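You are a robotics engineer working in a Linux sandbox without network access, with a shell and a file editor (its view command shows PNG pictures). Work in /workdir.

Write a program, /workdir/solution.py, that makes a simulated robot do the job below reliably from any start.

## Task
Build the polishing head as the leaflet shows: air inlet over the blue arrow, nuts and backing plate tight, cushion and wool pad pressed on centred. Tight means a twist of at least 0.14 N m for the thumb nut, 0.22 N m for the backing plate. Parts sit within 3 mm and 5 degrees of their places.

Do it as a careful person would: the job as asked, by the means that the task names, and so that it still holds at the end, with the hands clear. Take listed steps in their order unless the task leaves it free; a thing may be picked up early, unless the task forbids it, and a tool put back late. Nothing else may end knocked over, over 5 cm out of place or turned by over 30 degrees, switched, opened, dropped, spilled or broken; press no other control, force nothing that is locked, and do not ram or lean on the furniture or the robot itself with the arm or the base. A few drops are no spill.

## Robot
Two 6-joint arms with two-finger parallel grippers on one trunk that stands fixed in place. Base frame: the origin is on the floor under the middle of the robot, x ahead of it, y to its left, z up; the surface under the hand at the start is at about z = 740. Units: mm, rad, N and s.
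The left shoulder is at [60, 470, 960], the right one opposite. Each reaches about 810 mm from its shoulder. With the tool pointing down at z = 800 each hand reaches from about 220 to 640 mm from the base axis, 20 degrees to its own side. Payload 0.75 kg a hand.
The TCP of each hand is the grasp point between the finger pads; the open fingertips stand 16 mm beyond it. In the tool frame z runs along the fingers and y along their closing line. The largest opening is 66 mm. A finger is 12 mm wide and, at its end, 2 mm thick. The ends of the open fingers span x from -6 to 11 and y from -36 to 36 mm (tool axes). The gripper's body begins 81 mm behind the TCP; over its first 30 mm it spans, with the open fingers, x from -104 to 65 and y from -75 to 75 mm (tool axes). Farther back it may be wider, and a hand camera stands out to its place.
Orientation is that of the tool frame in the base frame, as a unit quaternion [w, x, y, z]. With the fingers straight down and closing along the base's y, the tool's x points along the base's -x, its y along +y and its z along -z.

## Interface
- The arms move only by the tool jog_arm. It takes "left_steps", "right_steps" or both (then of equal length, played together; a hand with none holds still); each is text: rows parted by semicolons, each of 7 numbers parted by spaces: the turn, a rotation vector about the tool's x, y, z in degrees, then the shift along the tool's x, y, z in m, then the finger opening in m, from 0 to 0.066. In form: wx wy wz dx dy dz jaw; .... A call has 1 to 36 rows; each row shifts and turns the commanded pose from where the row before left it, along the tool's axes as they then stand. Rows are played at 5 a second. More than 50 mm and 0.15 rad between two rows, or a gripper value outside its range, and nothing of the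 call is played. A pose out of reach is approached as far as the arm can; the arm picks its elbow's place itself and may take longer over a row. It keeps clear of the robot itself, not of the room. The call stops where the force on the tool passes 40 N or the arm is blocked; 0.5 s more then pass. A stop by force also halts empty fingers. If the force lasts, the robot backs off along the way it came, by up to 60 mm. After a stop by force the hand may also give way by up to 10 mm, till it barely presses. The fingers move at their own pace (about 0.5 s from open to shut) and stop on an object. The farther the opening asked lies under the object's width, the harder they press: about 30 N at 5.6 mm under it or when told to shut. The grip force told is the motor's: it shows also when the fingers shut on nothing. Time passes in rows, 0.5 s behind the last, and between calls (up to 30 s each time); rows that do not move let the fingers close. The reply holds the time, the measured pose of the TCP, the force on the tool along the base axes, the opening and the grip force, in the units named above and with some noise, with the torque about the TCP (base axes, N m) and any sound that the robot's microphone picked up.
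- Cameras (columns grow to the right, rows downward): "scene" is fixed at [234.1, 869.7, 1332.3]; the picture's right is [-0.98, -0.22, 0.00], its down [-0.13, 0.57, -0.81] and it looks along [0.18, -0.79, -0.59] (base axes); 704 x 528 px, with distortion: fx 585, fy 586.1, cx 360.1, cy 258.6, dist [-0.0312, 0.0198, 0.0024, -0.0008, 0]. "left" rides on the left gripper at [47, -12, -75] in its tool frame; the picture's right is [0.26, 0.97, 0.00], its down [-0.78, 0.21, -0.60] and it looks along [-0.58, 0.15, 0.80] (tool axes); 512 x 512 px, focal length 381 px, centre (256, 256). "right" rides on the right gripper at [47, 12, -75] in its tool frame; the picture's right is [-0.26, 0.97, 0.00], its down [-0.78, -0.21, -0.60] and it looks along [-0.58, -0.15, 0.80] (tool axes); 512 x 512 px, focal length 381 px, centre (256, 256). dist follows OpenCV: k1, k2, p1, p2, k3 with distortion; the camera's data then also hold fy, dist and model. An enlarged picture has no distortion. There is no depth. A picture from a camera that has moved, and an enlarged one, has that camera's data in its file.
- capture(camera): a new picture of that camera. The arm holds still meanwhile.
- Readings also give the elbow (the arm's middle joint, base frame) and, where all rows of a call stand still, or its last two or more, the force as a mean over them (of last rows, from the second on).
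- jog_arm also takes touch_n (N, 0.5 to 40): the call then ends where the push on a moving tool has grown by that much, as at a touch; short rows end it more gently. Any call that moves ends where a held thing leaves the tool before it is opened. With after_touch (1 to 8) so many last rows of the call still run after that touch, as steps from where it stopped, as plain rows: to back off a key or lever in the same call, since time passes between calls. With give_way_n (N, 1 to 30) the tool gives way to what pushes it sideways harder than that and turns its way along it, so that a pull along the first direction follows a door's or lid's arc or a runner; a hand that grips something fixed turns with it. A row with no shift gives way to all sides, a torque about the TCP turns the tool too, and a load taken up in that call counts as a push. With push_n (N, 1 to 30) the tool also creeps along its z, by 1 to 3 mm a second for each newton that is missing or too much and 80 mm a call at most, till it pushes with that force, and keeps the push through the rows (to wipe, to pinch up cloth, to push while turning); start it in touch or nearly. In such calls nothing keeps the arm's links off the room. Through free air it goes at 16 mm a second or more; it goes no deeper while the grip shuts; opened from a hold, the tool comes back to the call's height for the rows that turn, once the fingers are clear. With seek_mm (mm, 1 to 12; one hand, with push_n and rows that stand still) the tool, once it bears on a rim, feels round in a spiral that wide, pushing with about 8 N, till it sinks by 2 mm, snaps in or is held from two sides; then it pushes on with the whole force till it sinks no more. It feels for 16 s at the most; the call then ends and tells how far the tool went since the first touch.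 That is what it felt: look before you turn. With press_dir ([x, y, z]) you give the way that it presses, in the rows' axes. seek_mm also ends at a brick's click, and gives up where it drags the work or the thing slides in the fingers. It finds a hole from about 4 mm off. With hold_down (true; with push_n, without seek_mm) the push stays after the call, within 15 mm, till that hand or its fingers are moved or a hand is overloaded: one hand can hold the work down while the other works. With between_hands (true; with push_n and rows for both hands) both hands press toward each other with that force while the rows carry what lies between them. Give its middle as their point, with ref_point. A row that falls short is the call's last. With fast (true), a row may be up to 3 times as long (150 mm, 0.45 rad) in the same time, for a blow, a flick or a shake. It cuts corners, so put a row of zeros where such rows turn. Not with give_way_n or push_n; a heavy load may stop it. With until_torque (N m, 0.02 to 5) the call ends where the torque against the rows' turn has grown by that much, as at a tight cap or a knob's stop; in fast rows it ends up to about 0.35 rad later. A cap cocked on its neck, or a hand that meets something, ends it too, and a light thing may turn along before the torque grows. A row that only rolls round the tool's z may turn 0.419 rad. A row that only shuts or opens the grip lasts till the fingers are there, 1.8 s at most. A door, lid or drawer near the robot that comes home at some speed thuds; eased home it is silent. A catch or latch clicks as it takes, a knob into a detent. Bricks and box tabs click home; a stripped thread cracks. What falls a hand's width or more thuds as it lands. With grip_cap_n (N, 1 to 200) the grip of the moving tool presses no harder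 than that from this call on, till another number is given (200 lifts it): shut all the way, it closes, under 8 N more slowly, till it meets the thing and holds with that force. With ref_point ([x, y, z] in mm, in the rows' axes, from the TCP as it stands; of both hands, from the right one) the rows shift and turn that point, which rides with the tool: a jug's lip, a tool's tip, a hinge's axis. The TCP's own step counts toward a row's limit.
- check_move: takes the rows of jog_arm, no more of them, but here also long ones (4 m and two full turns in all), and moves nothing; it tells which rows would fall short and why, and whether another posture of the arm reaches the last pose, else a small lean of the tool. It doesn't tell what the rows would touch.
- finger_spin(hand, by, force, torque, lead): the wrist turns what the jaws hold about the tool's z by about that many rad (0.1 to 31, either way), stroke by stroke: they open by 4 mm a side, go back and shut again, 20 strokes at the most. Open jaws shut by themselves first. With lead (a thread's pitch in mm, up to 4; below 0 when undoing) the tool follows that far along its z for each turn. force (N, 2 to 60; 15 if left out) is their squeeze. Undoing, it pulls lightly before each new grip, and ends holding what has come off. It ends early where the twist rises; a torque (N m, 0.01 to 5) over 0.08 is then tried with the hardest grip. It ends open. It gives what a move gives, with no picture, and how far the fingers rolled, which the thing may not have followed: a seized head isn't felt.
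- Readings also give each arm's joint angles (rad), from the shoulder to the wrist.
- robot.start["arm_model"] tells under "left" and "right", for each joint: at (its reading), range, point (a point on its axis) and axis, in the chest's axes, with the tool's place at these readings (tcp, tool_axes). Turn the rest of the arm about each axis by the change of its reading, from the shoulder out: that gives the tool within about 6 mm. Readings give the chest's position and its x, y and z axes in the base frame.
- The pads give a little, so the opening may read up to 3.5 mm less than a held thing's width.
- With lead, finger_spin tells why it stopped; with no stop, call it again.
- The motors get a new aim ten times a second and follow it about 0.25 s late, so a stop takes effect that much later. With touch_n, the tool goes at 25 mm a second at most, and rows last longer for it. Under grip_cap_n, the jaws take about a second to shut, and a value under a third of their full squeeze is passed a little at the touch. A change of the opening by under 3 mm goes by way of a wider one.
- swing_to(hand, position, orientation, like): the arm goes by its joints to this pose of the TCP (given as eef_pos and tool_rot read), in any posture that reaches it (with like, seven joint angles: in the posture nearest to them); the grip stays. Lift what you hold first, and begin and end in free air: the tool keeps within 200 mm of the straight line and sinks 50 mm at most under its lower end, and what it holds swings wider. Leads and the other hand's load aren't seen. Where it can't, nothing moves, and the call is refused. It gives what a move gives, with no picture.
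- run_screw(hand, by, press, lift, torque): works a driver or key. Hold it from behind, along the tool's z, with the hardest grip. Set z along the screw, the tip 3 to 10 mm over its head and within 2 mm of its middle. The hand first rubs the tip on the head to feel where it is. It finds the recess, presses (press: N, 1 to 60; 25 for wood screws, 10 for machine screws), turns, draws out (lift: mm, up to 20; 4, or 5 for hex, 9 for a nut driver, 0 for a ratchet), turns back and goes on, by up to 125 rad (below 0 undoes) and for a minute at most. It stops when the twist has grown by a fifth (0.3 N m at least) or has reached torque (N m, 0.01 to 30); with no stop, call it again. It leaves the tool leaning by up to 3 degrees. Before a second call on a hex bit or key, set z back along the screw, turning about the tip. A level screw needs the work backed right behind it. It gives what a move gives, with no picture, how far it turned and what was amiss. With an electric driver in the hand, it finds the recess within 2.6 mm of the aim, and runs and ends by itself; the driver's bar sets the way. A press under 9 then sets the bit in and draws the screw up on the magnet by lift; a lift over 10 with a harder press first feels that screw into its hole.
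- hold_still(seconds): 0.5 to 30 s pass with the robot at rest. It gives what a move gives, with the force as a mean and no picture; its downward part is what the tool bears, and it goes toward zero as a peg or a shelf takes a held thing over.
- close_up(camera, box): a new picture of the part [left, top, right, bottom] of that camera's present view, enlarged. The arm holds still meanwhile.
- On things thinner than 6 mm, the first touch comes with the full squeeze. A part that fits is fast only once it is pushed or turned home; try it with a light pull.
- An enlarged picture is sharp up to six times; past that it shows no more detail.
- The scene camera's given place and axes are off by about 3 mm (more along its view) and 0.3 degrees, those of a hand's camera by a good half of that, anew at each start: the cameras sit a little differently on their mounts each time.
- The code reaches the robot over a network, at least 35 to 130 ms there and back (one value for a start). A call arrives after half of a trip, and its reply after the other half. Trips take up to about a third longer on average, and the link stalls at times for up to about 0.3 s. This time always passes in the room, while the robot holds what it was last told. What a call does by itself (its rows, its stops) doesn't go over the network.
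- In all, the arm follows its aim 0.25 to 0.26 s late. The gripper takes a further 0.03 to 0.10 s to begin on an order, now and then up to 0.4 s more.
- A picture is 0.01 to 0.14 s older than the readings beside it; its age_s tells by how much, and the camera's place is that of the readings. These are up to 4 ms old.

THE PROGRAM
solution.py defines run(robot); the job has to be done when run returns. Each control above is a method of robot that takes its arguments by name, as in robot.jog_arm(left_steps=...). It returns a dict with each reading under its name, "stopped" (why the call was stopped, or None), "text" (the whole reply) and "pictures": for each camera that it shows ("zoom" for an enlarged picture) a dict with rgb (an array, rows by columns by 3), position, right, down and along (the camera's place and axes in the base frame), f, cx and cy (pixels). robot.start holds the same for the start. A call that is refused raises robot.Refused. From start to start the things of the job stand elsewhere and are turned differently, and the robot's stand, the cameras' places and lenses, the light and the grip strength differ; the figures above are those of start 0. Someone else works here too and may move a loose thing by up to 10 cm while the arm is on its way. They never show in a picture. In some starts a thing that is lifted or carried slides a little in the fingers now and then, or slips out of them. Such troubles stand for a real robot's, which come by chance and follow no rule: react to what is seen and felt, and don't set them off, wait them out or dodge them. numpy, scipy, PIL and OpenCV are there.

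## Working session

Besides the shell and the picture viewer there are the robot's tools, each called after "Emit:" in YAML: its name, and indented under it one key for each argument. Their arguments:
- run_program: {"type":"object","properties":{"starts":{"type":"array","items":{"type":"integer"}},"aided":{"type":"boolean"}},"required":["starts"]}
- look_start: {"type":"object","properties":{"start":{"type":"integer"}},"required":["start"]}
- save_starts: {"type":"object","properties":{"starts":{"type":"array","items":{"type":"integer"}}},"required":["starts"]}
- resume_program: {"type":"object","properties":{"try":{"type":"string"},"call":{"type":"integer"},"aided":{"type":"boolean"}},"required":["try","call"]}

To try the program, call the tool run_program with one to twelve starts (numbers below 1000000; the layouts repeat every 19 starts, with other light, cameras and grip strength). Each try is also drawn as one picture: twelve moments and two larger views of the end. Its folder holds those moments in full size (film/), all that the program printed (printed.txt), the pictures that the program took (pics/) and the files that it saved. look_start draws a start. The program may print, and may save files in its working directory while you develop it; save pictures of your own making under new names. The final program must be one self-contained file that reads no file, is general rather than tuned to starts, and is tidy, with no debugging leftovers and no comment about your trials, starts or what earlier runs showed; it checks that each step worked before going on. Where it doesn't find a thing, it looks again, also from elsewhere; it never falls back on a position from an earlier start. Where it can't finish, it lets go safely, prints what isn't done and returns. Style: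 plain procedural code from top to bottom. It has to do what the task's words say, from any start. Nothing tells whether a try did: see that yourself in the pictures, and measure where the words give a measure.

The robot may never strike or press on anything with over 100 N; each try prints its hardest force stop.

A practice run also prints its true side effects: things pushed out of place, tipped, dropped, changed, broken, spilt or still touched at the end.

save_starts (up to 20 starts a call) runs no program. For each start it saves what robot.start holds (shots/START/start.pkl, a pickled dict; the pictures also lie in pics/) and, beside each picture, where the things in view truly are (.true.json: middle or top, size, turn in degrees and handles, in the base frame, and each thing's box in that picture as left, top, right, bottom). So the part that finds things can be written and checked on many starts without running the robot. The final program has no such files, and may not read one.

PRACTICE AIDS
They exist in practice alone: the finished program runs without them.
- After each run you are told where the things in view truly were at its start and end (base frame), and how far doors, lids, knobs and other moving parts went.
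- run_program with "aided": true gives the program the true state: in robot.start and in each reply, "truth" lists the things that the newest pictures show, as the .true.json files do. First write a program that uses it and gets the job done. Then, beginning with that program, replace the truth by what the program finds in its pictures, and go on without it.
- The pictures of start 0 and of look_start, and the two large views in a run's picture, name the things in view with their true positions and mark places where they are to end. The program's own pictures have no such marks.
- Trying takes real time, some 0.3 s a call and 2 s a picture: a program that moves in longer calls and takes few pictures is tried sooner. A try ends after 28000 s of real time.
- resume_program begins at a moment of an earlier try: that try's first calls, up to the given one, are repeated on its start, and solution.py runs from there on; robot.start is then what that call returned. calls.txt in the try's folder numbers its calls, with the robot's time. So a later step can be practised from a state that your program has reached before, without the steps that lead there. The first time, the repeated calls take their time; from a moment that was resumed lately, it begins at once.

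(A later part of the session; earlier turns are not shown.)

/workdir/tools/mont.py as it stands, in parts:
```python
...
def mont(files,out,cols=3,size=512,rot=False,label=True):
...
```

Emit:
run_program:
  starts: [108,109,110,111,112,113,114,115,116,117,118,119]

```text
start 108: the program ran to its end; ended at 2770 s after 1484 calls; force stops 0; side effects: none; picture: runs/061_start108/film.png
truly, at the start (base frame, mm): air motor middle [425.0, 283.0, 788.0], turned 91.0 degrees; clamp flange middle [549.0, 404.0, 749.0], turned -23.0 degrees; splash guard middle [553.0, 254.0, 748.0], turned -134.0 degrees; thumb nut middle [658.0, -145.0, 747.0], turned -26.0 degrees; thumb nut middle [385.0, -157.0, 747.0], turned -148.0 degrees; thumb nut middle [514.0, -246.0, 747.0], turned 1.0 degrees; backing plate middle [454.0, 202.0, 755.0], turned 159.0 degrees; foam cushion middle [519.0, -126.0, 746.0], turned 70.0 degrees; small wool pad middle [515.0, -384.0, 749.0], turned 8.0 degrees; mounting flange middle [490.0, 20.0, 786.0], turned -90.0 degrees
truly, at the end (base frame, mm): air motor middle [482.0, 21.0, 799.0], turned -90.0 degrees; clamp flange middle [500.0, 20.0, 818.0], turned -90.0 degrees; splash guard middle [491.0, 20.0, 837.0], turned -169.0 degrees; thumb nut middle [469.0, -14.0, 822.0], turned -141.0 degrees; thumb nut middle [530.0, 20.0, 822.0], turned -71.0 degrees; thumb nut middle [470.0, 55.0, 822.0], turned 59.0 degrees; backing plate middle [490.0, 21.0, 847.0], turned 163.0 degrees; foam cushion middle [490.0, 21.0, 868.0], turned 42.0 degrees; small wool pad middle [490.0, 21.0, 883.0], turned 118.0 degrees
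Setback: the nut does not go on
Setback: the nut does not lie as it seemed to
The nut took 0.24 N m after 7.2 turns.
The nut took 0.20 N m after 5.9 turns.
The nut took 0.25 N m after 6.7 turns.
The nut took 0.18 N m after 7.7 turns.
The nut took 0.24 N m after 6.9 turns.
The nut took 0.22 N m after 6.8 turns.
The plate took 0.44 N m after 4.1 turns.
The polishing head is built.

start 109: the program ran to its end; ended at 2097 s after 1303 calls; force stops 0; side effects: none; picture: runs/061_start109/film.png
truly, at the start (base frame, mm): air motor middle [355.0, 127.0, 788.0], turned 169.0 degrees; clamp flange middle [427.0, 315.0, 749.0], turned -34.0 degrees; splash guard middle [593.0, 197.0, 748.0], turned 115.0 degrees; thumb nut middle [380.0, -31.0, 747.0], turned -80.0 degrees; thumb nut middle [570.0, -93.0, 747.0], turned 14.0 degrees; thumb nut middle [573.0, -39.0, 747.0], turned 148.0 degrees; backing plate middle [551.0, -184.0, 755.0], turned 60.0 degrees; foam cushion middle [448.0, -328.0, 746.0], turned 177.0 degrees; small wool pad middle [612.0, -284.0, 749.0], turned 167.0 degrees; mounting flange middle [490.0, 70.0, 786.0], turned -90.0 degrees
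truly, at the end (base frame, mm): air motor middle [481.0, 70.0, 799.0], turned -90.0 degrees; clamp flange middle [500.0, 70.0, 818.0], turned -90.0 degrees; splash guard middle [490.0, 71.0, 837.0], turned 109.0 degrees; thumb nut middle [469.0, 105.0, 822.0], turned -74.0 degrees; thumb nut middle [469.0, 36.0, 822.0], turned -129.0 degrees; thumb nut middle [529.0, 70.0, 822.0], turned 100.0 degrees; backing plate middle [490.0, 70.0, 847.0], turned 72.0 degrees; foam cushion middle [490.0, 70.0, 868.0], turned -125.0 degrees; small wool pad middle [490.0, 70.0, 883.0], turned -135.0 degrees
Setback: the right arm was stopped: stopped in row 18 (right hand): the held thing left the tool; the commanded pose is now the measured one
The nut took 0.26 N m after 6.3 turns.
The nut took 0.26 N m after 6.0 turns.
The nut took 0.32 N m after 6.0 turns.
The nut took 0.24 N m after 6.4 turns.
The nut took 0.33 N m after 6.2 turns.
The nut took 0.36 N m after 6.1 turns.
The plate took 0.56 N m after 4.1 turns.
The polishing head is built.

start 110: the program ran to its end; ended at 1846 s after 1189 calls; force stops 0; side effects: none; picture: runs/061_start110/film.png
truly, at the start (base frame, mm): air motor middle [481.0, 286.0, 788.0], turned 107.0 degrees; clamp flange middle [507.0, 424.0, 749.0], turned 8.0 degrees; splash guard middle [339.0, 175.0, 748.0], turned -178.0 degrees; thumb nut middle [396.0, 3.0, 747.0], turned 110.0 degrees; thumb nut middle [396.0, -44.0, 747.0], turned -150.0 degrees; thumb nut middle [608.0, 238.0, 747.0], turned 170.0 degrees; backing plate middle [376.0, 77.0, 755.0], turned 143.0 degrees; foam cushion middle [616.0, 159.0, 746.0], turned -70.0 degrees; small wool pad middle [515.0, -151.0, 749.0], turned -75.0 degrees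; mounting flange middle [490.0, 120.0, 786.0], turned -90.0 degrees
truly, at the end (base frame, mm): air motor middle [482.0, 121.0, 799.0], turned -91.0 degrees; clamp flange middle [485.0, 128.0, 818.0], turned 29.0 degrees; splash guard middle [491.0, 120.0, 837.0], turned -128.0 degrees; thumb nut middle [530.0, 120.0, 822.0], turned 123.0 degrees; thumb nut middle [471.0, 155.0, 822.0], turned -101.0 degrees; thumb nut middle [470.0, 86.0, 822.0], turned -1.0 degrees; backing plate middle [491.0, 120.0, 847.0], turned 120.0 degrees; foam cushion middle [491.0, 120.0, 868.0], turned -90.0 degrees; small wool pad middle [491.0, 120.0, 883.0], turned -36.0 degrees
Setback: the nut is not in the fingers
While backing off: the left arm was stopped: stopped in row 1 (left hand): the held thing left the tool; the commanded pose is now the measured one
The nut took 0.32 N m after 6.6 turns.
The nut took 0.25 N m after 5.9 turns.
The nut took 0.29 N m after 6.0 turns.
The nut took 0.31 N m after 7.0 turns.
The nut took 0.32 N m after 6.1 turns.
The nut took 0.26 N m after 6.2 turns.
The plate took 0.55 N m after 4.1 turns.
The polishing head is built.

start 111: the program ran to its end; ended at 1921 s after 1162 calls; force stops 0; side effects: none; picture: runs/061_start111/film.png
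truly, at the start (base frame, mm): air motor middle [640.0, 243.0, 788.0], turned -134.0 degrees; clamp flange middle [526.0, 147.0, 749.0], turned -84.0 degrees; splash guard middle [645.0, 99.0, 748.0], turned -122.0 degrees; thumb nut middle [407.0, 49.0, 747.0], turned -70.0 degrees; thumb nut middle [381.0, -287.0, 747.0], turned -37.0 degrees; thumb nut middle [400.0, -171.0, 747.0], turned 105.0 degrees; backing plate middle [502.0, 44.0, 755.0], turned -101.0 degrees; foam cushion middle [491.0, -336.0, 746.0], turned -63.0 degrees; small wool pad middle [508.0, -242.0, 749.0], turned 80.0 degrees; mounting flange middle [490.0, -80.0, 786.0], turned -90.0 degrees
truly, at the end (base frame, mm): air motor middle [482.0, -80.0, 799.0], turned -91.0 degrees; clamp flange middle [501.0, -80.0, 818.0], turned -91.0 degrees; splash guard middle [490.0, -80.0, 837.0], turned 144.0 degrees; thumb nut middle [530.0, -81.0, 822.0], turned -114.0 degrees; thumb nut middle [470.0, -115.0, 822.0], turned -147.0 degrees; thumb nut middle [470.0, -45.0, 822.0], turned 67.0 degrees; backing plate middle [490.0, -80.0, 847.0], turned -125.0 degrees; foam cushion middle [490.0, -80.0, 868.0], turned -64.0 degrees; small wool pad middle [490.0, -80.0, 883.0], turned 90.0 degrees; dome tweeter middle [350.0, 935.0, 756.0], turned -90.0 degrees; screw block middle [545.0, 860.0, 751.0], turned -90.0 degrees
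The nut took 0.28 N m after 6.5 turns.
The nut took 0.25 N m after 6.1 turns.
The nut took 0.30 N m after 6.0 turns.
The nut took 0.26 N m after 6.8 turns.
The nut took 0.28 N m after 6.5 turns.
The nut took 0.26 N m after 6.2 turns.
The plate took 0.47 N m after 4.1 turns.
The polishing head is built.

start 112: the program ran to its end; ended at 1716 s after 1032 calls; force stops 0; side effects: none; picture: runs/061_start112/film.png
truly, at the start (base frame, mm): air motor middle [348.0, 99.0, 788.0], turned 120.0 degrees; clamp flange middle [474.0, 386.0, 749.0], turned 79.0 degrees; splash guard middle [612.0, 419.0, 748.0], turned 64.0 degrees; thumb nut middle [587.0, 321.0, 747.0], turned 63.0 degrees; thumb nut middle [553.0, 56.0, 747.0], turned -66.0 degrees; thumb nut middle [541.0, -62.0, 747.0], turned -139.0 degrees; backing plate middle [492.0, 42.0, 755.0], turned 178.0 degrees; foam cushion middle [618.0, 75.0, 746.0], turned 122.0 degrees; small wool pad middle [491.0, -238.0, 749.0], turned -50.0 degrees; mounting flange middle [490.0, 170.0, 786.0], turned -90.0 degrees
truly, at the end (base frame, mm): air motor middle [482.0, 170.0, 799.0], turned -91.0 degrees; clamp flange middle [486.0, 178.0, 818.0], turned 29.0 degrees; splash guard middle [491.0, 170.0, 837.0], turned 74.0 degrees; thumb nut middle [530.0, 169.0, 822.0], turned 51.0 degrees; thumb nut middle [470.0, 205.0, 822.0], turned -67.0 degrees; thumb nut middle [470.0, 136.0, 822.0], turned 148.0 degrees; backing plate middle [491.0, 170.0, 847.0], turned 170.0 degrees; foam cushion middle [491.0, 170.0, 868.0], turned 91.0 degrees; small wool pad middle [491.0, 170.0, 883.0], turned 9.0 degrees; test amplifier middle [555.0, -885.0, 790.0], turned -90.0 degrees
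The nut took 0.23 N m after 6.5 turns.
The nut took 0.21 N m after 6.2 turns.
The nut took 0.23 N m after 6.4 turns.
The nut took 0.22 N m after 6.7 turns.
The nut took 0.20 N m after 6.4 turns.
The nut took 0.26 N m after 6.6 turns.
The plate took 0.43 N m after 4.1 turns.
The polishing head is built.

start 113: the program ran to its end; ended at 1851 s after 1168 calls; force stops 0; side effects: none; picture: runs/061_start113/film.png
truly, at the start (base frame, mm): air motor middle [365.0, 410.0, 788.0], turned -66.0 degrees; clamp flange middle [542.0, 497.0, 749.0], turned 9.0 degrees; splash guard middle [539.0, 304.0, 748.0], turned -7.0 degrees; thumb nut middle [636.0, -93.0, 747.0], turned -114.0 degrees; thumb nut middle [534.0, -106.0, 747.0], turned -135.0 degrees; thumb nut middle [607.0, -223.0, 747.0], turned 63.0 degrees; backing plate middle [484.0, 30.0, 755.0], turned 8.0 degrees; foam cushion middle [375.0, 47.0, 746.0], turned -172.0 degrees; small wool pad middle [531.0, -177.0, 749.0], turned -14.0 degrees; mounting flange middle [490.0, 170.0, 786.0], turned -90.0 degrees
truly, at the end (base frame, mm): air motor middle [481.0, 171.0, 799.0], turned -91.0 degrees; clamp flange middle [485.0, 179.0, 818.0], turned 30.0 degrees; splash guard middle [489.0, 171.0, 837.0], turned 50.0 degrees; thumb nut middle [470.0, 205.0, 822.0], turned -65.0 degrees; thumb nut middle [530.0, 170.0, 822.0], turned -94.0 degrees; thumb nut middle [469.0, 136.0, 822.0], turned 25.0 degrees; backing plate middle [490.0, 171.0, 847.0], turned -4.0 degrees; foam cushion middle [490.0, 171.0, 868.0], turned -159.0 degrees; small wool pad middle [490.0, 171.0, 883.0], turned 36.0 degrees; test amplifier middle [555.0, -885.0, 790.0], turned -90.0 degrees
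The nut took 0.29 N m after 6.5 turns.
The nut took 0.27 N m after 6.0 turns.
The nut took 0.27 N m after 6.1 turns.
The nut took 0.26 N m after 6.7 turns.
The nut took 0.27 N m after 6.1 turns.
The nut took 0.26 N m after 6.3 turns.
The plate took 0.52 N m after 4.6 turns.
The polishing head is built.

start 114: the program ran to its end; ended at 1690 s after 1100 calls; force stops 0; side effects: none; picture: runs/061_start114/film.png
truly, at the start (base frame, mm): air motor middle [595.0, 296.0, 788.0], turned -120.0 degrees; clamp flange middle [343.0, 428.0, 749.0], turned -47.0 degrees; splash guard middle [317.0, 284.0, 748.0], turned 69.0 degrees; thumb nut middle [366.0, 161.0, 747.0], turned 175.0 degrees; thumb nut middle [440.0, 11.0, 747.0], turned 155.0 degrees; thumb nut middle [304.0, 158.0, 747.0], turned -136.0 degrees; backing plate middle [477.0, -209.0, 755.0], turned -76.0 degrees; foam cushion middle [590.0, -146.0, 746.0], turned -163.0 degrees; small wool pad middle [538.0, -5.0, 749.0], turned 167.0 degrees; mounting flange middle [490.0, 170.0, 786.0], turned -90.0 degrees
truly, at the end (base frame, mm): air motor middle [482.0, 170.0, 799.0], turned -91.0 degrees; clamp flange middle [501.0, 169.0, 818.0], turned -90.0 degrees; splash guard middle [491.0, 170.0, 837.0], turned 39.0 degrees; thumb nut middle [470.0, 135.0, 822.0], turned 82.0 degrees; thumb nut middle [470.0, 204.0, 822.0], turned -114.0 degrees; backing plate middle [491.0, 170.0, 847.0], turned -34.0 degrees; foam cushion middle [491.0, 170.0, 868.0], turned -113.0 degrees; small wool pad middle [491.0, 170.0, 883.0], turned 178.0 degrees; test amplifier middle [555.0, -885.0, 790.0], turned -90.0 degrees
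The nut took 0.28 N m after 6.4 turns.
The nut took 0.29 N m after 6.2 turns.
The nut took 0.28 N m after 6.1 turns.
The nut took 0.27 N m after 6.8 turns.
The nut took 0.24 N m after 6.4 turns.
The nut took 0.31 N m after 6.4 turns.
The plate took 0.50 N m after 4.1 turns.
The polishing head is built.

start 115: the program ran to its end; ended at 1990 s after 1205 calls; force stops 0; side effects: none; picture: runs/061_start115/film.png
truly, at the start (base frame, mm): air motor middle [341.0, 15.0, 788.0], turned 120.0 degrees; clamp flange middle [329.0, 203.0, 749.0], turned -56.0 degrees; splash guard middle [586.0, 220.0, 748.0], turned -94.0 degrees; thumb nut middle [477.0, 124.0, 747.0], turned -136.0 degrees; thumb nut middle [558.0, 68.0, 747.0], turned 41.0 degrees; thumb nut middle [458.0, -391.0, 747.0], turned -45.0 degrees; backing plate middle [485.0, -306.0, 755.0], turned -155.0 degrees; foam cushion middle [263.0, -196.0, 746.0], turned -78.0 degrees; small wool pad middle [620.0, -163.0, 749.0], turned -95.0 degrees; mounting flange middle [490.0, -80.0, 786.0], turned -90.0 degrees
truly, at the end (base frame, mm): air motor middle [481.0, -80.0, 799.0], turned -90.0 degrees; clamp flange middle [500.0, -81.0, 818.0], turned -90.0 degrees; splash guard middle [491.0, -81.0, 837.0], turned -126.0 degrees; thumb nut middle [530.0, -81.0, 822.0], turned -159.0 degrees; thumb nut middle [470.0, -46.0, 822.0], turned -15.0 degrees; thumb nut middle [469.0, -115.0, 822.0], turned -110.0 degrees; backing plate middle [490.0, -80.0, 847.0], turned -164.0 degrees; foam cushion middle [490.0, -80.0, 868.0], turned -168.0 degrees; small wool pad middle [490.0, -80.0, 883.0], turned -85.0 degrees
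Setback: the nut is not where it was
The nut took 0.22 N m after 6.4 turns.
The nut took 0.28 N m after 6.5 turns.
The nut took 0.24 N m after 6.1 turns.
The nut took 0.24 N m after 6.5 turns.
The nut took 0.26 N m after 6.6 turns.
The nut took 0.20 N m after 6.2 turns.
The plate took 0.53 N m after 4.1 turns.
The polishing head is built.

start 116: the program ran to its end; ended at 1912 s after 1159 calls; force stops 0; side effects: none; picture: runs/061_start116/film.png
truly, at the start (base frame, mm): air motor middle [491.0, -222.0, 788.0], turned -45.0 degrees; clamp flange middle [638.0, 165.0, 749.0], turned -54.0 degrees; splash guard middle [454.0, 194.0, 748.0], turned -96.0 degrees; thumb nut middle [588.0, -179.0, 747.0], turned -146.0 degrees; thumb nut middle [487.0, 77.0, 747.0], turned -175.0 degrees; thumb nut middle [350.0, -42.0, 747.0], turned 170.0 degrees; backing plate middle [381.0, -124.0, 755.0], turned 25.0 degrees; foam cushion middle [281.0, -135.0, 746.0], turned -95.0 degrees; small wool pad middle [393.0, -380.0, 749.0], turned 90.0 degrees; mounting flange middle [490.0, -80.0, 786.0], turned -90.0 degrees
truly, at the end (base frame, mm): air motor middle [481.0, -80.0, 799.0], turned -90.0 degrees; clamp flange middle [485.0, -90.0, 818.0], turned 150.0 degrees; splash guard middle [489.0, -80.0, 837.0], turned 81.0 degrees; thumb nut middle [469.0, -46.0, 822.0], turned -142.0 degrees; thumb nut middle [469.0, -115.0, 822.0], turned 31.0 degrees; backing plate middle [490.0, -80.0, 847.0], turned -1.0 degrees; foam cushion middle [490.0, -80.0, 868.0], turned -59.0 degrees; small wool pad middle [490.0, -80.0, 883.0], turned 40.0 degrees; screw block middle [545.0, 860.0, 751.0], turned -90.0 degrees
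Setback: the clamp is not in the fingers
While backing off: the left arm was stopped: stopped in row 1 (left hand): the held thing left the tool; the commanded pose is now the measured one
Setback: the nut is not where it was
The nut took 0.24 N m after 6.4 turns.
The nut took 0.26 N m after 6.0 turns.
The nut took 0.25 N m after 6.0 turns.
The nut took 0.27 N m after 6.7 turns.
The nut took 0.29 N m after 6.2 turns.
The nut took 0.27 N m after 6.2 turns.
The plate took 0.51 N m after 4.1 turns.
The polishing head is built.

start 117: the program ran to its end; ended at 1832 s after 1064 calls; force stops 0; side effects: none; picture: runs/061_start117/film.png
truly, at the start (base frame, mm): air motor middle [626.0, 87.0, 788.0], turned 156.0 degrees; clamp flange middle [377.0, 371.0, 749.0], turned 93.0 degrees; splash guard middle [741.0, 380.0, 748.0], turned 34.0 degrees; thumb nut middle [456.0, -220.0, 747.0], turned 58.0 degrees; thumb nut middle [391.0, 292.0, 747.0], turned -108.0 degrees; thumb nut middle [298.0, -46.0, 747.0], turned -2.0 degrees; backing plate middle [608.0, 282.0, 755.0], turned 94.0 degrees; foam cushion middle [522.0, -67.0, 746.0], turned -112.0 degrees; small wool pad middle [538.0, -182.0, 749.0], turned 85.0 degrees; mounting flange middle [490.0, 120.0, 786.0], turned -90.0 degrees
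truly, at the end (base frame, mm): air motor middle [482.0, 120.0, 799.0], turned -91.0 degrees; clamp flange middle [486.0, 129.0, 818.0], turned 29.0 degrees; splash guard middle [491.0, 120.0, 837.0], turned 43.0 degrees; thumb nut middle [470.0, 85.0, 822.0], turned 18.0 degrees; thumb nut middle [470.0, 155.0, 822.0], turned 28.0 degrees; backing plate middle [491.0, 120.0, 847.0], turned 35.0 degrees; foam cushion middle [491.0, 120.0, 868.0], turned -73.0 degrees; small wool pad middle [491.0, 120.0, 883.0], turned 134.0 degrees
The nut took 0.27 N m after 6.4 turns.
The nut took 0.29 N m after 6.1 turns.
The nut took 0.33 N m after 6.1 turns.
The nut took 0.26 N m after 6.6 turns.
The nut took 0.36 N m after 6.2 turns.
The nut took 0.30 N m after 6.2 turns.
The plate took 0.57 N m after 4.2 turns.
The polishing head is built.

start 118: the program ran to its end; ended at 1692 s after 1041 calls; force stops 0; side effects: none; picture: runs/061_start118/film.png
truly, at the start (base frame, mm): air motor middle [346.0, 194.0, 788.0], turned 13.0 degrees; clamp flange middle [421.0, 434.0, 749.0], turned -58.0 degrees; splash guard middle [611.0, 218.0, 748.0], turned -133.0 degrees; thumb nut middle [381.0, 115.0, 747.0], turned -173.0 degrees; thumb nut middle [567.0, 81.0, 747.0], turned -134.0 degrees; thumb nut middle [431.0, -15.0, 747.0], turned -107.0 degrees; backing plate middle [545.0, 339.0, 755.0], turned -9.0 degrees; foam cushion middle [573.0, 3.0, 746.0], turned 57.0 degrees; small wool pad middle [472.0, -115.0, 749.0], turned 2.0 degrees; mounting flange middle [490.0, 170.0, 786.0], turned -90.0 degrees; leaflet middle [774.0, 162.0, 873.0], turned -91.0 degrees
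truly, at the end (base frame, mm): air motor middle [482.0, 170.0, 799.0], turned -91.0 degrees; clamp flange middle [501.0, 170.0, 818.0], turned -91.0 degrees; splash guard middle [491.0, 170.0, 837.0], turned -174.0 degrees; thumb nut middle [470.0, 136.0, 822.0], turned 90.0 degrees; thumb nut middle [470.0, 205.0, 822.0], turned -111.0 degrees; thumb nut middle [530.0, 169.0, 822.0], turned -107.0 degrees; backing plate middle [491.0, 170.0, 847.0], turned -34.0 degrees; foam cushion middle [491.0, 170.0, 868.0], turned 21.0 degrees; small wool pad middle [491.0, 170.0, 883.0], turned 62.0 degrees; test amplifier middle [555.0, -885.0, 790.0], turned -90.0 degrees
The nut took 0.28 N m after 6.4 turns.
The nut took 0.28 N m after 6.0 turns.
The nut took 0.32 N m after 6.1 turns.
The nut took 0.39 N m after 6.5 turns.
The nut took 0.29 N m after 6.1 turns.
The nut took 0.35 N m after 6.2 turns.
The plate took 0.42 N m after 4.1 turns.
Setback: the pad sits badly
The polishing head is built.

start 119: the program ran to its end; ended at 2430 s after 1219 calls; force stops 0; side effects: none; picture: runs/061_start119/film.png
truly, at the start (base frame, mm): air motor middle [300.0, 241.0, 788.0], turned 54.0 degrees; clamp flange middle [313.0, 72.0, 749.0], turned -138.0 degrees; splash guard middle [457.0, 356.0, 748.0], turned -54.0 degrees; thumb nut middle [522.0, -140.0, 747.0], turned 135.0 degrees; thumb nut middle [568.0, -79.0, 747.0], turned 174.0 degrees; thumb nut middle [528.0, -93.0, 747.0], turned 30.0 degrees; backing plate middle [590.0, -204.0, 755.0], turned 122.0 degrees; foam cushion middle [480.0, -454.0, 746.0], turned -87.0 degrees; small wool pad middle [380.0, -105.0, 749.0], turned 113.0 degrees; mounting flange middle [490.0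, 20.0, 786.0], turned -90.0 degrees
truly, at the end (base frame, mm): air motor middle [481.0, 21.0, 799.0], turned -90.0 degrees; clamp flange middle [500.0, 20.0, 818.0], turned -90.0 degrees; splash guard middle [490.0, 21.0, 837.0], turned -148.0 degrees; thumb nut middle [470.0, 55.0, 822.0], turned -97.0 degrees; thumb nut middle [469.0, -14.0, 822.0], turned 95.0 degrees; backing plate middle [490.0, 21.0, 847.0], turned 84.0 degrees; foam cushion middle [490.0, 21.0, 868.0], turned -117.0 degrees; small wool pad middle [490.0, 21.0, 883.0], turned 123.0 degrees
The nut took 0.21 N m after 6.5 turns.
The nut took 0.28 N m after 6.0 turns.
The nut took 0.22 N m after 6.4 turns.
The nut took 0.31 N m after 6.6 turns.
The nut took 0.29 N m after 6.2 turns.
The nut took 0.26 N m after 8.0 turns.
The plate took 0.47 N m after 4.1 turns.
The polishing head is built.
```

```bash
cd /workdir; ls runs/061_start114 runs/061_start114/film; ls runs/061_start114/pics | tail -8; cat tools/mont.py; md5sum solution.py dev_bak_061/final_061.py
```

```text
runs/061_start114:
calls.txt
film
film.png
pics
printed.txt
solution.py

runs/061_start114/film:
00_0s.png
01_48s.png
02_95s.png
03_160s.png
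04_250s.png
05_388s.png
06_545s.png
07_736s.png
08_915s.png
09_1126s.png
10_1394s.png
11_1690s.png
950_zoom.json
950_zoom.png
952_zoom.json
952_zoom.png
982_zoom.json
982_zoom.png
984_zoom.json
984_zoom.png
import sys, cv2, numpy as np
def mont(files,out,cols=3,size=512,rot=False,label=True):
    ims=[]
    for f in files:
        im=cv2.imread(f) if isinstance(f,str) else f
        if rot: im=im[::-1,::-1]
        s=size/max(im.shape[:2]); im=cv2.resize(im,None,fx=s,fy=s,interpolation=cv2.INTER_AREA if s<1 else cv2.INTER_CUBIC)
        c=np.zeros((size,size,3),np.uint8); c[:im.shape[0],:im.shape[1]]=im[:size,:size]
        if label and isinstance(f,str): cv2.putText(c,'/'.join(f.split('/')[-3:]).replace('/pics','').replace('.png',''),(3,12),0,0.4,(0,255,255),1)
        ims.append(c[:im.shape[0]] )
    h=max(i.shape[0] for i in ims)
    ims=[np.pad(i,((0,h-i.shape[0]),(0,0),(0,0))) for i in ims]
    while len(ims)%cols: ims.append(np.zeros_like(ims[0]))
    cv2.imwrite(out,np.vstack([np.hstack(ims[i:i+cols]) for i in range(0,len(ims),cols)]))
if __name__=='__main__':
    a=sys.argv[1:]
    rot='-r' in a
    a=[x for x in a if x!='-r']
    mont(a[3:],a[0],int(a[1]),int(a[2]),rot)
625728cf7981628b904ad37338e99854  solution.py
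625728cf7981628b904ad37338e99854  dev_bak_061/final_061.py
```

View /workdir/runs/061_start119/film.png

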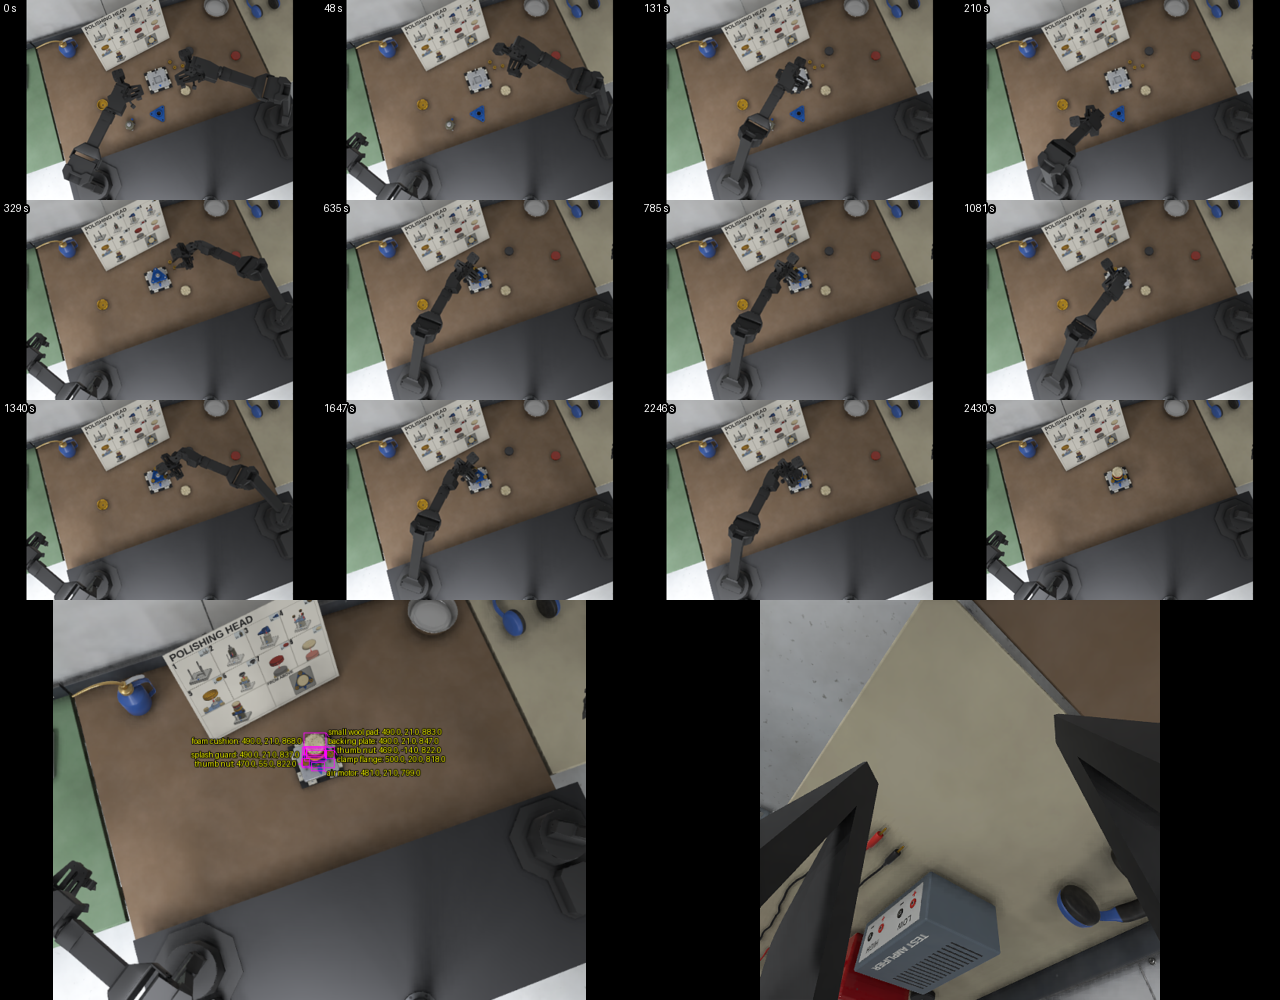

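```bash
cd /workdir; python3 - <<'E'
import glob,sys,re,cv2,numpy as np
sys.path.insert(0,'tools'); from mont import mont
ims=[]
for s in (114,116,117,119):
    fs=sorted(glob.glob(f'runs/061_start{s}/pics/*_zoom.png'),key=lambda f:int(re.search(r'/(\d+)_zoom',f).group(1)))
    for f in (fs[-16],fs[-11],fs[-6],fs[-2]):
        im=(255*(cv2.imread(f)/255.)**.65).astype(np.uint8); cv2.putText(im,'%d %s'%(s,f.split('/')[-1][:-9]),(6,34),0,1.1,(0,255,255),2); ims.append(im)
mont(ims,'/tmp/nuts.png',4,330)
E
```

```text
(no output)
```

View /tmp/nuts.png

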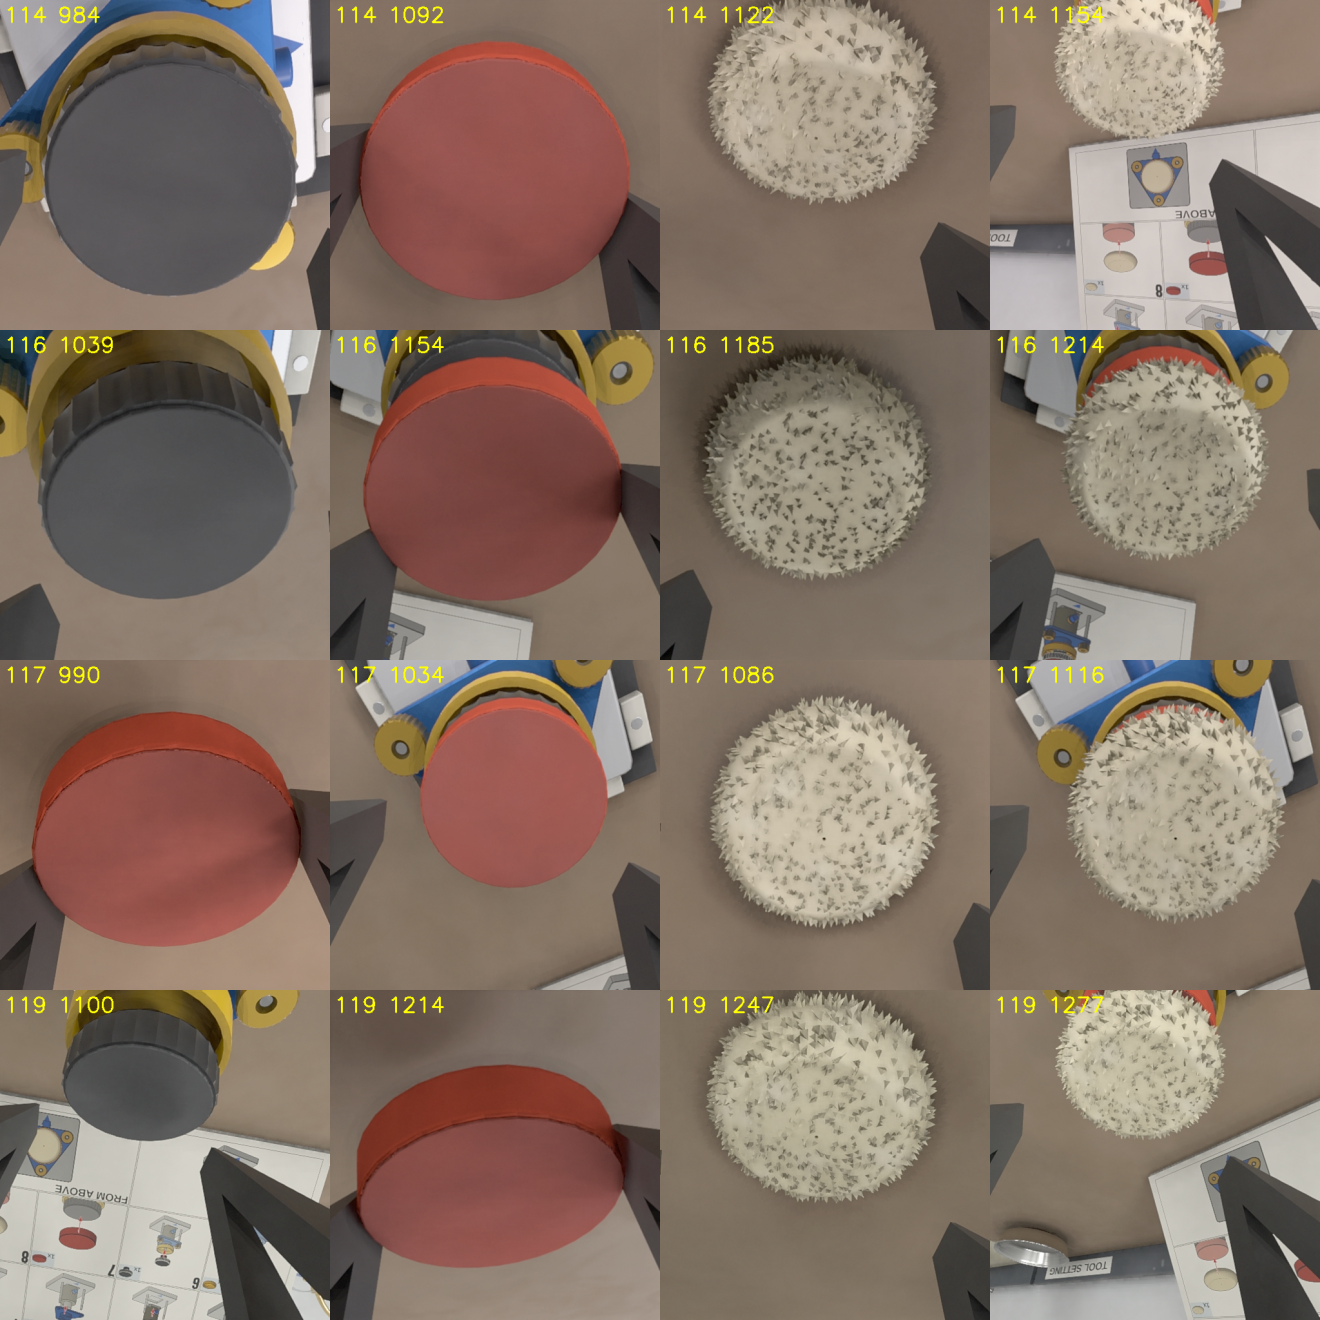

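```bash
cd /workdir; python3 - <<'E'
import glob,sys,re,cv2,numpy as np
sys.path.insert(0,'tools'); from mont import mont
ims=[]
for s in (114,116,117,119):
    fs=sorted(glob.glob(f'runs/061_start{s}/pics/*_zoom.png'),key=lambda f:int(re.search(r'/(\d+)_zoom',f).group(1)))
    def blue(f):
        b,g,r=cv2.split(cv2.imread(f).astype(float)); return (b>1.6*r+10).mean()
    pick=[f for f in fs[-40:] if blue(f)>0.015]
    for f in [pick[int(k)] for k in np.linspace(2,len(pick)-1,5)]:
        im=(255*(cv2.imread(f)/255.)**.65).astype(np.uint8); cv2.putText(im,'%d %s'%(s,f.split('/')[-1][:-9]),(6,34),0,1.1,(0,255,255),2); ims.append(im)
mont(ims,'/tmp/nuts2.png',5,300)
E
```

```text
(no output)
```

View /tmp/nuts2.png

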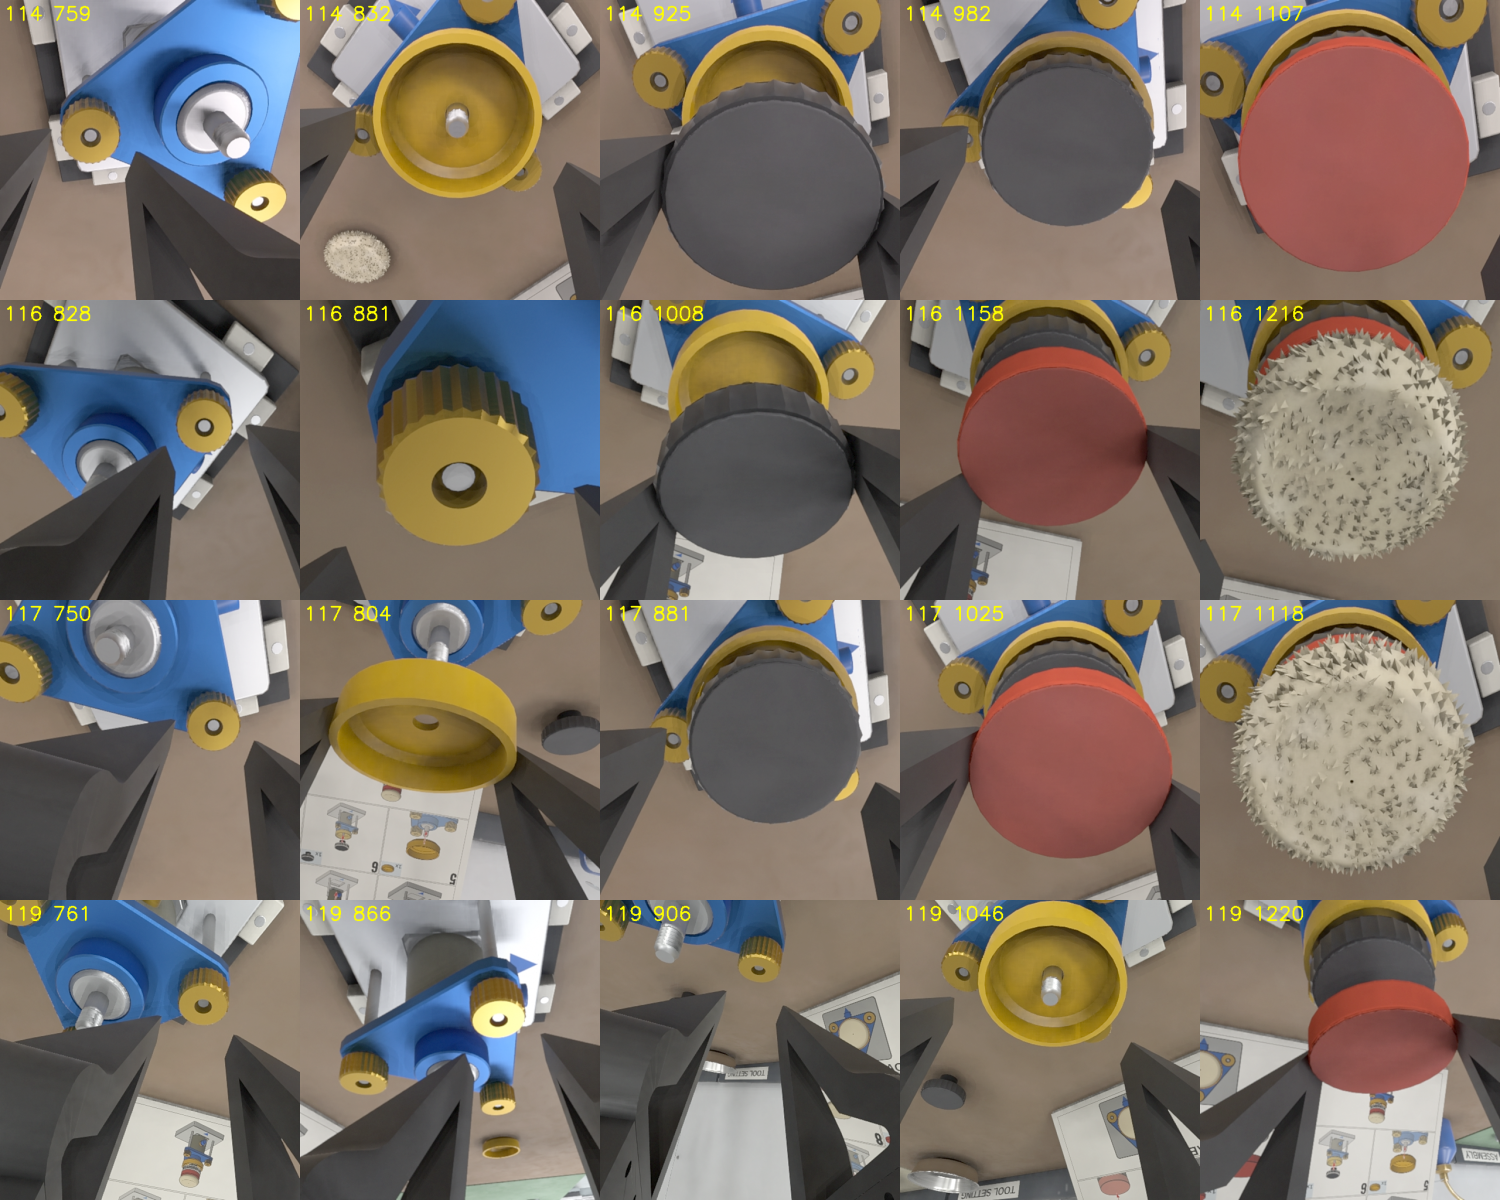

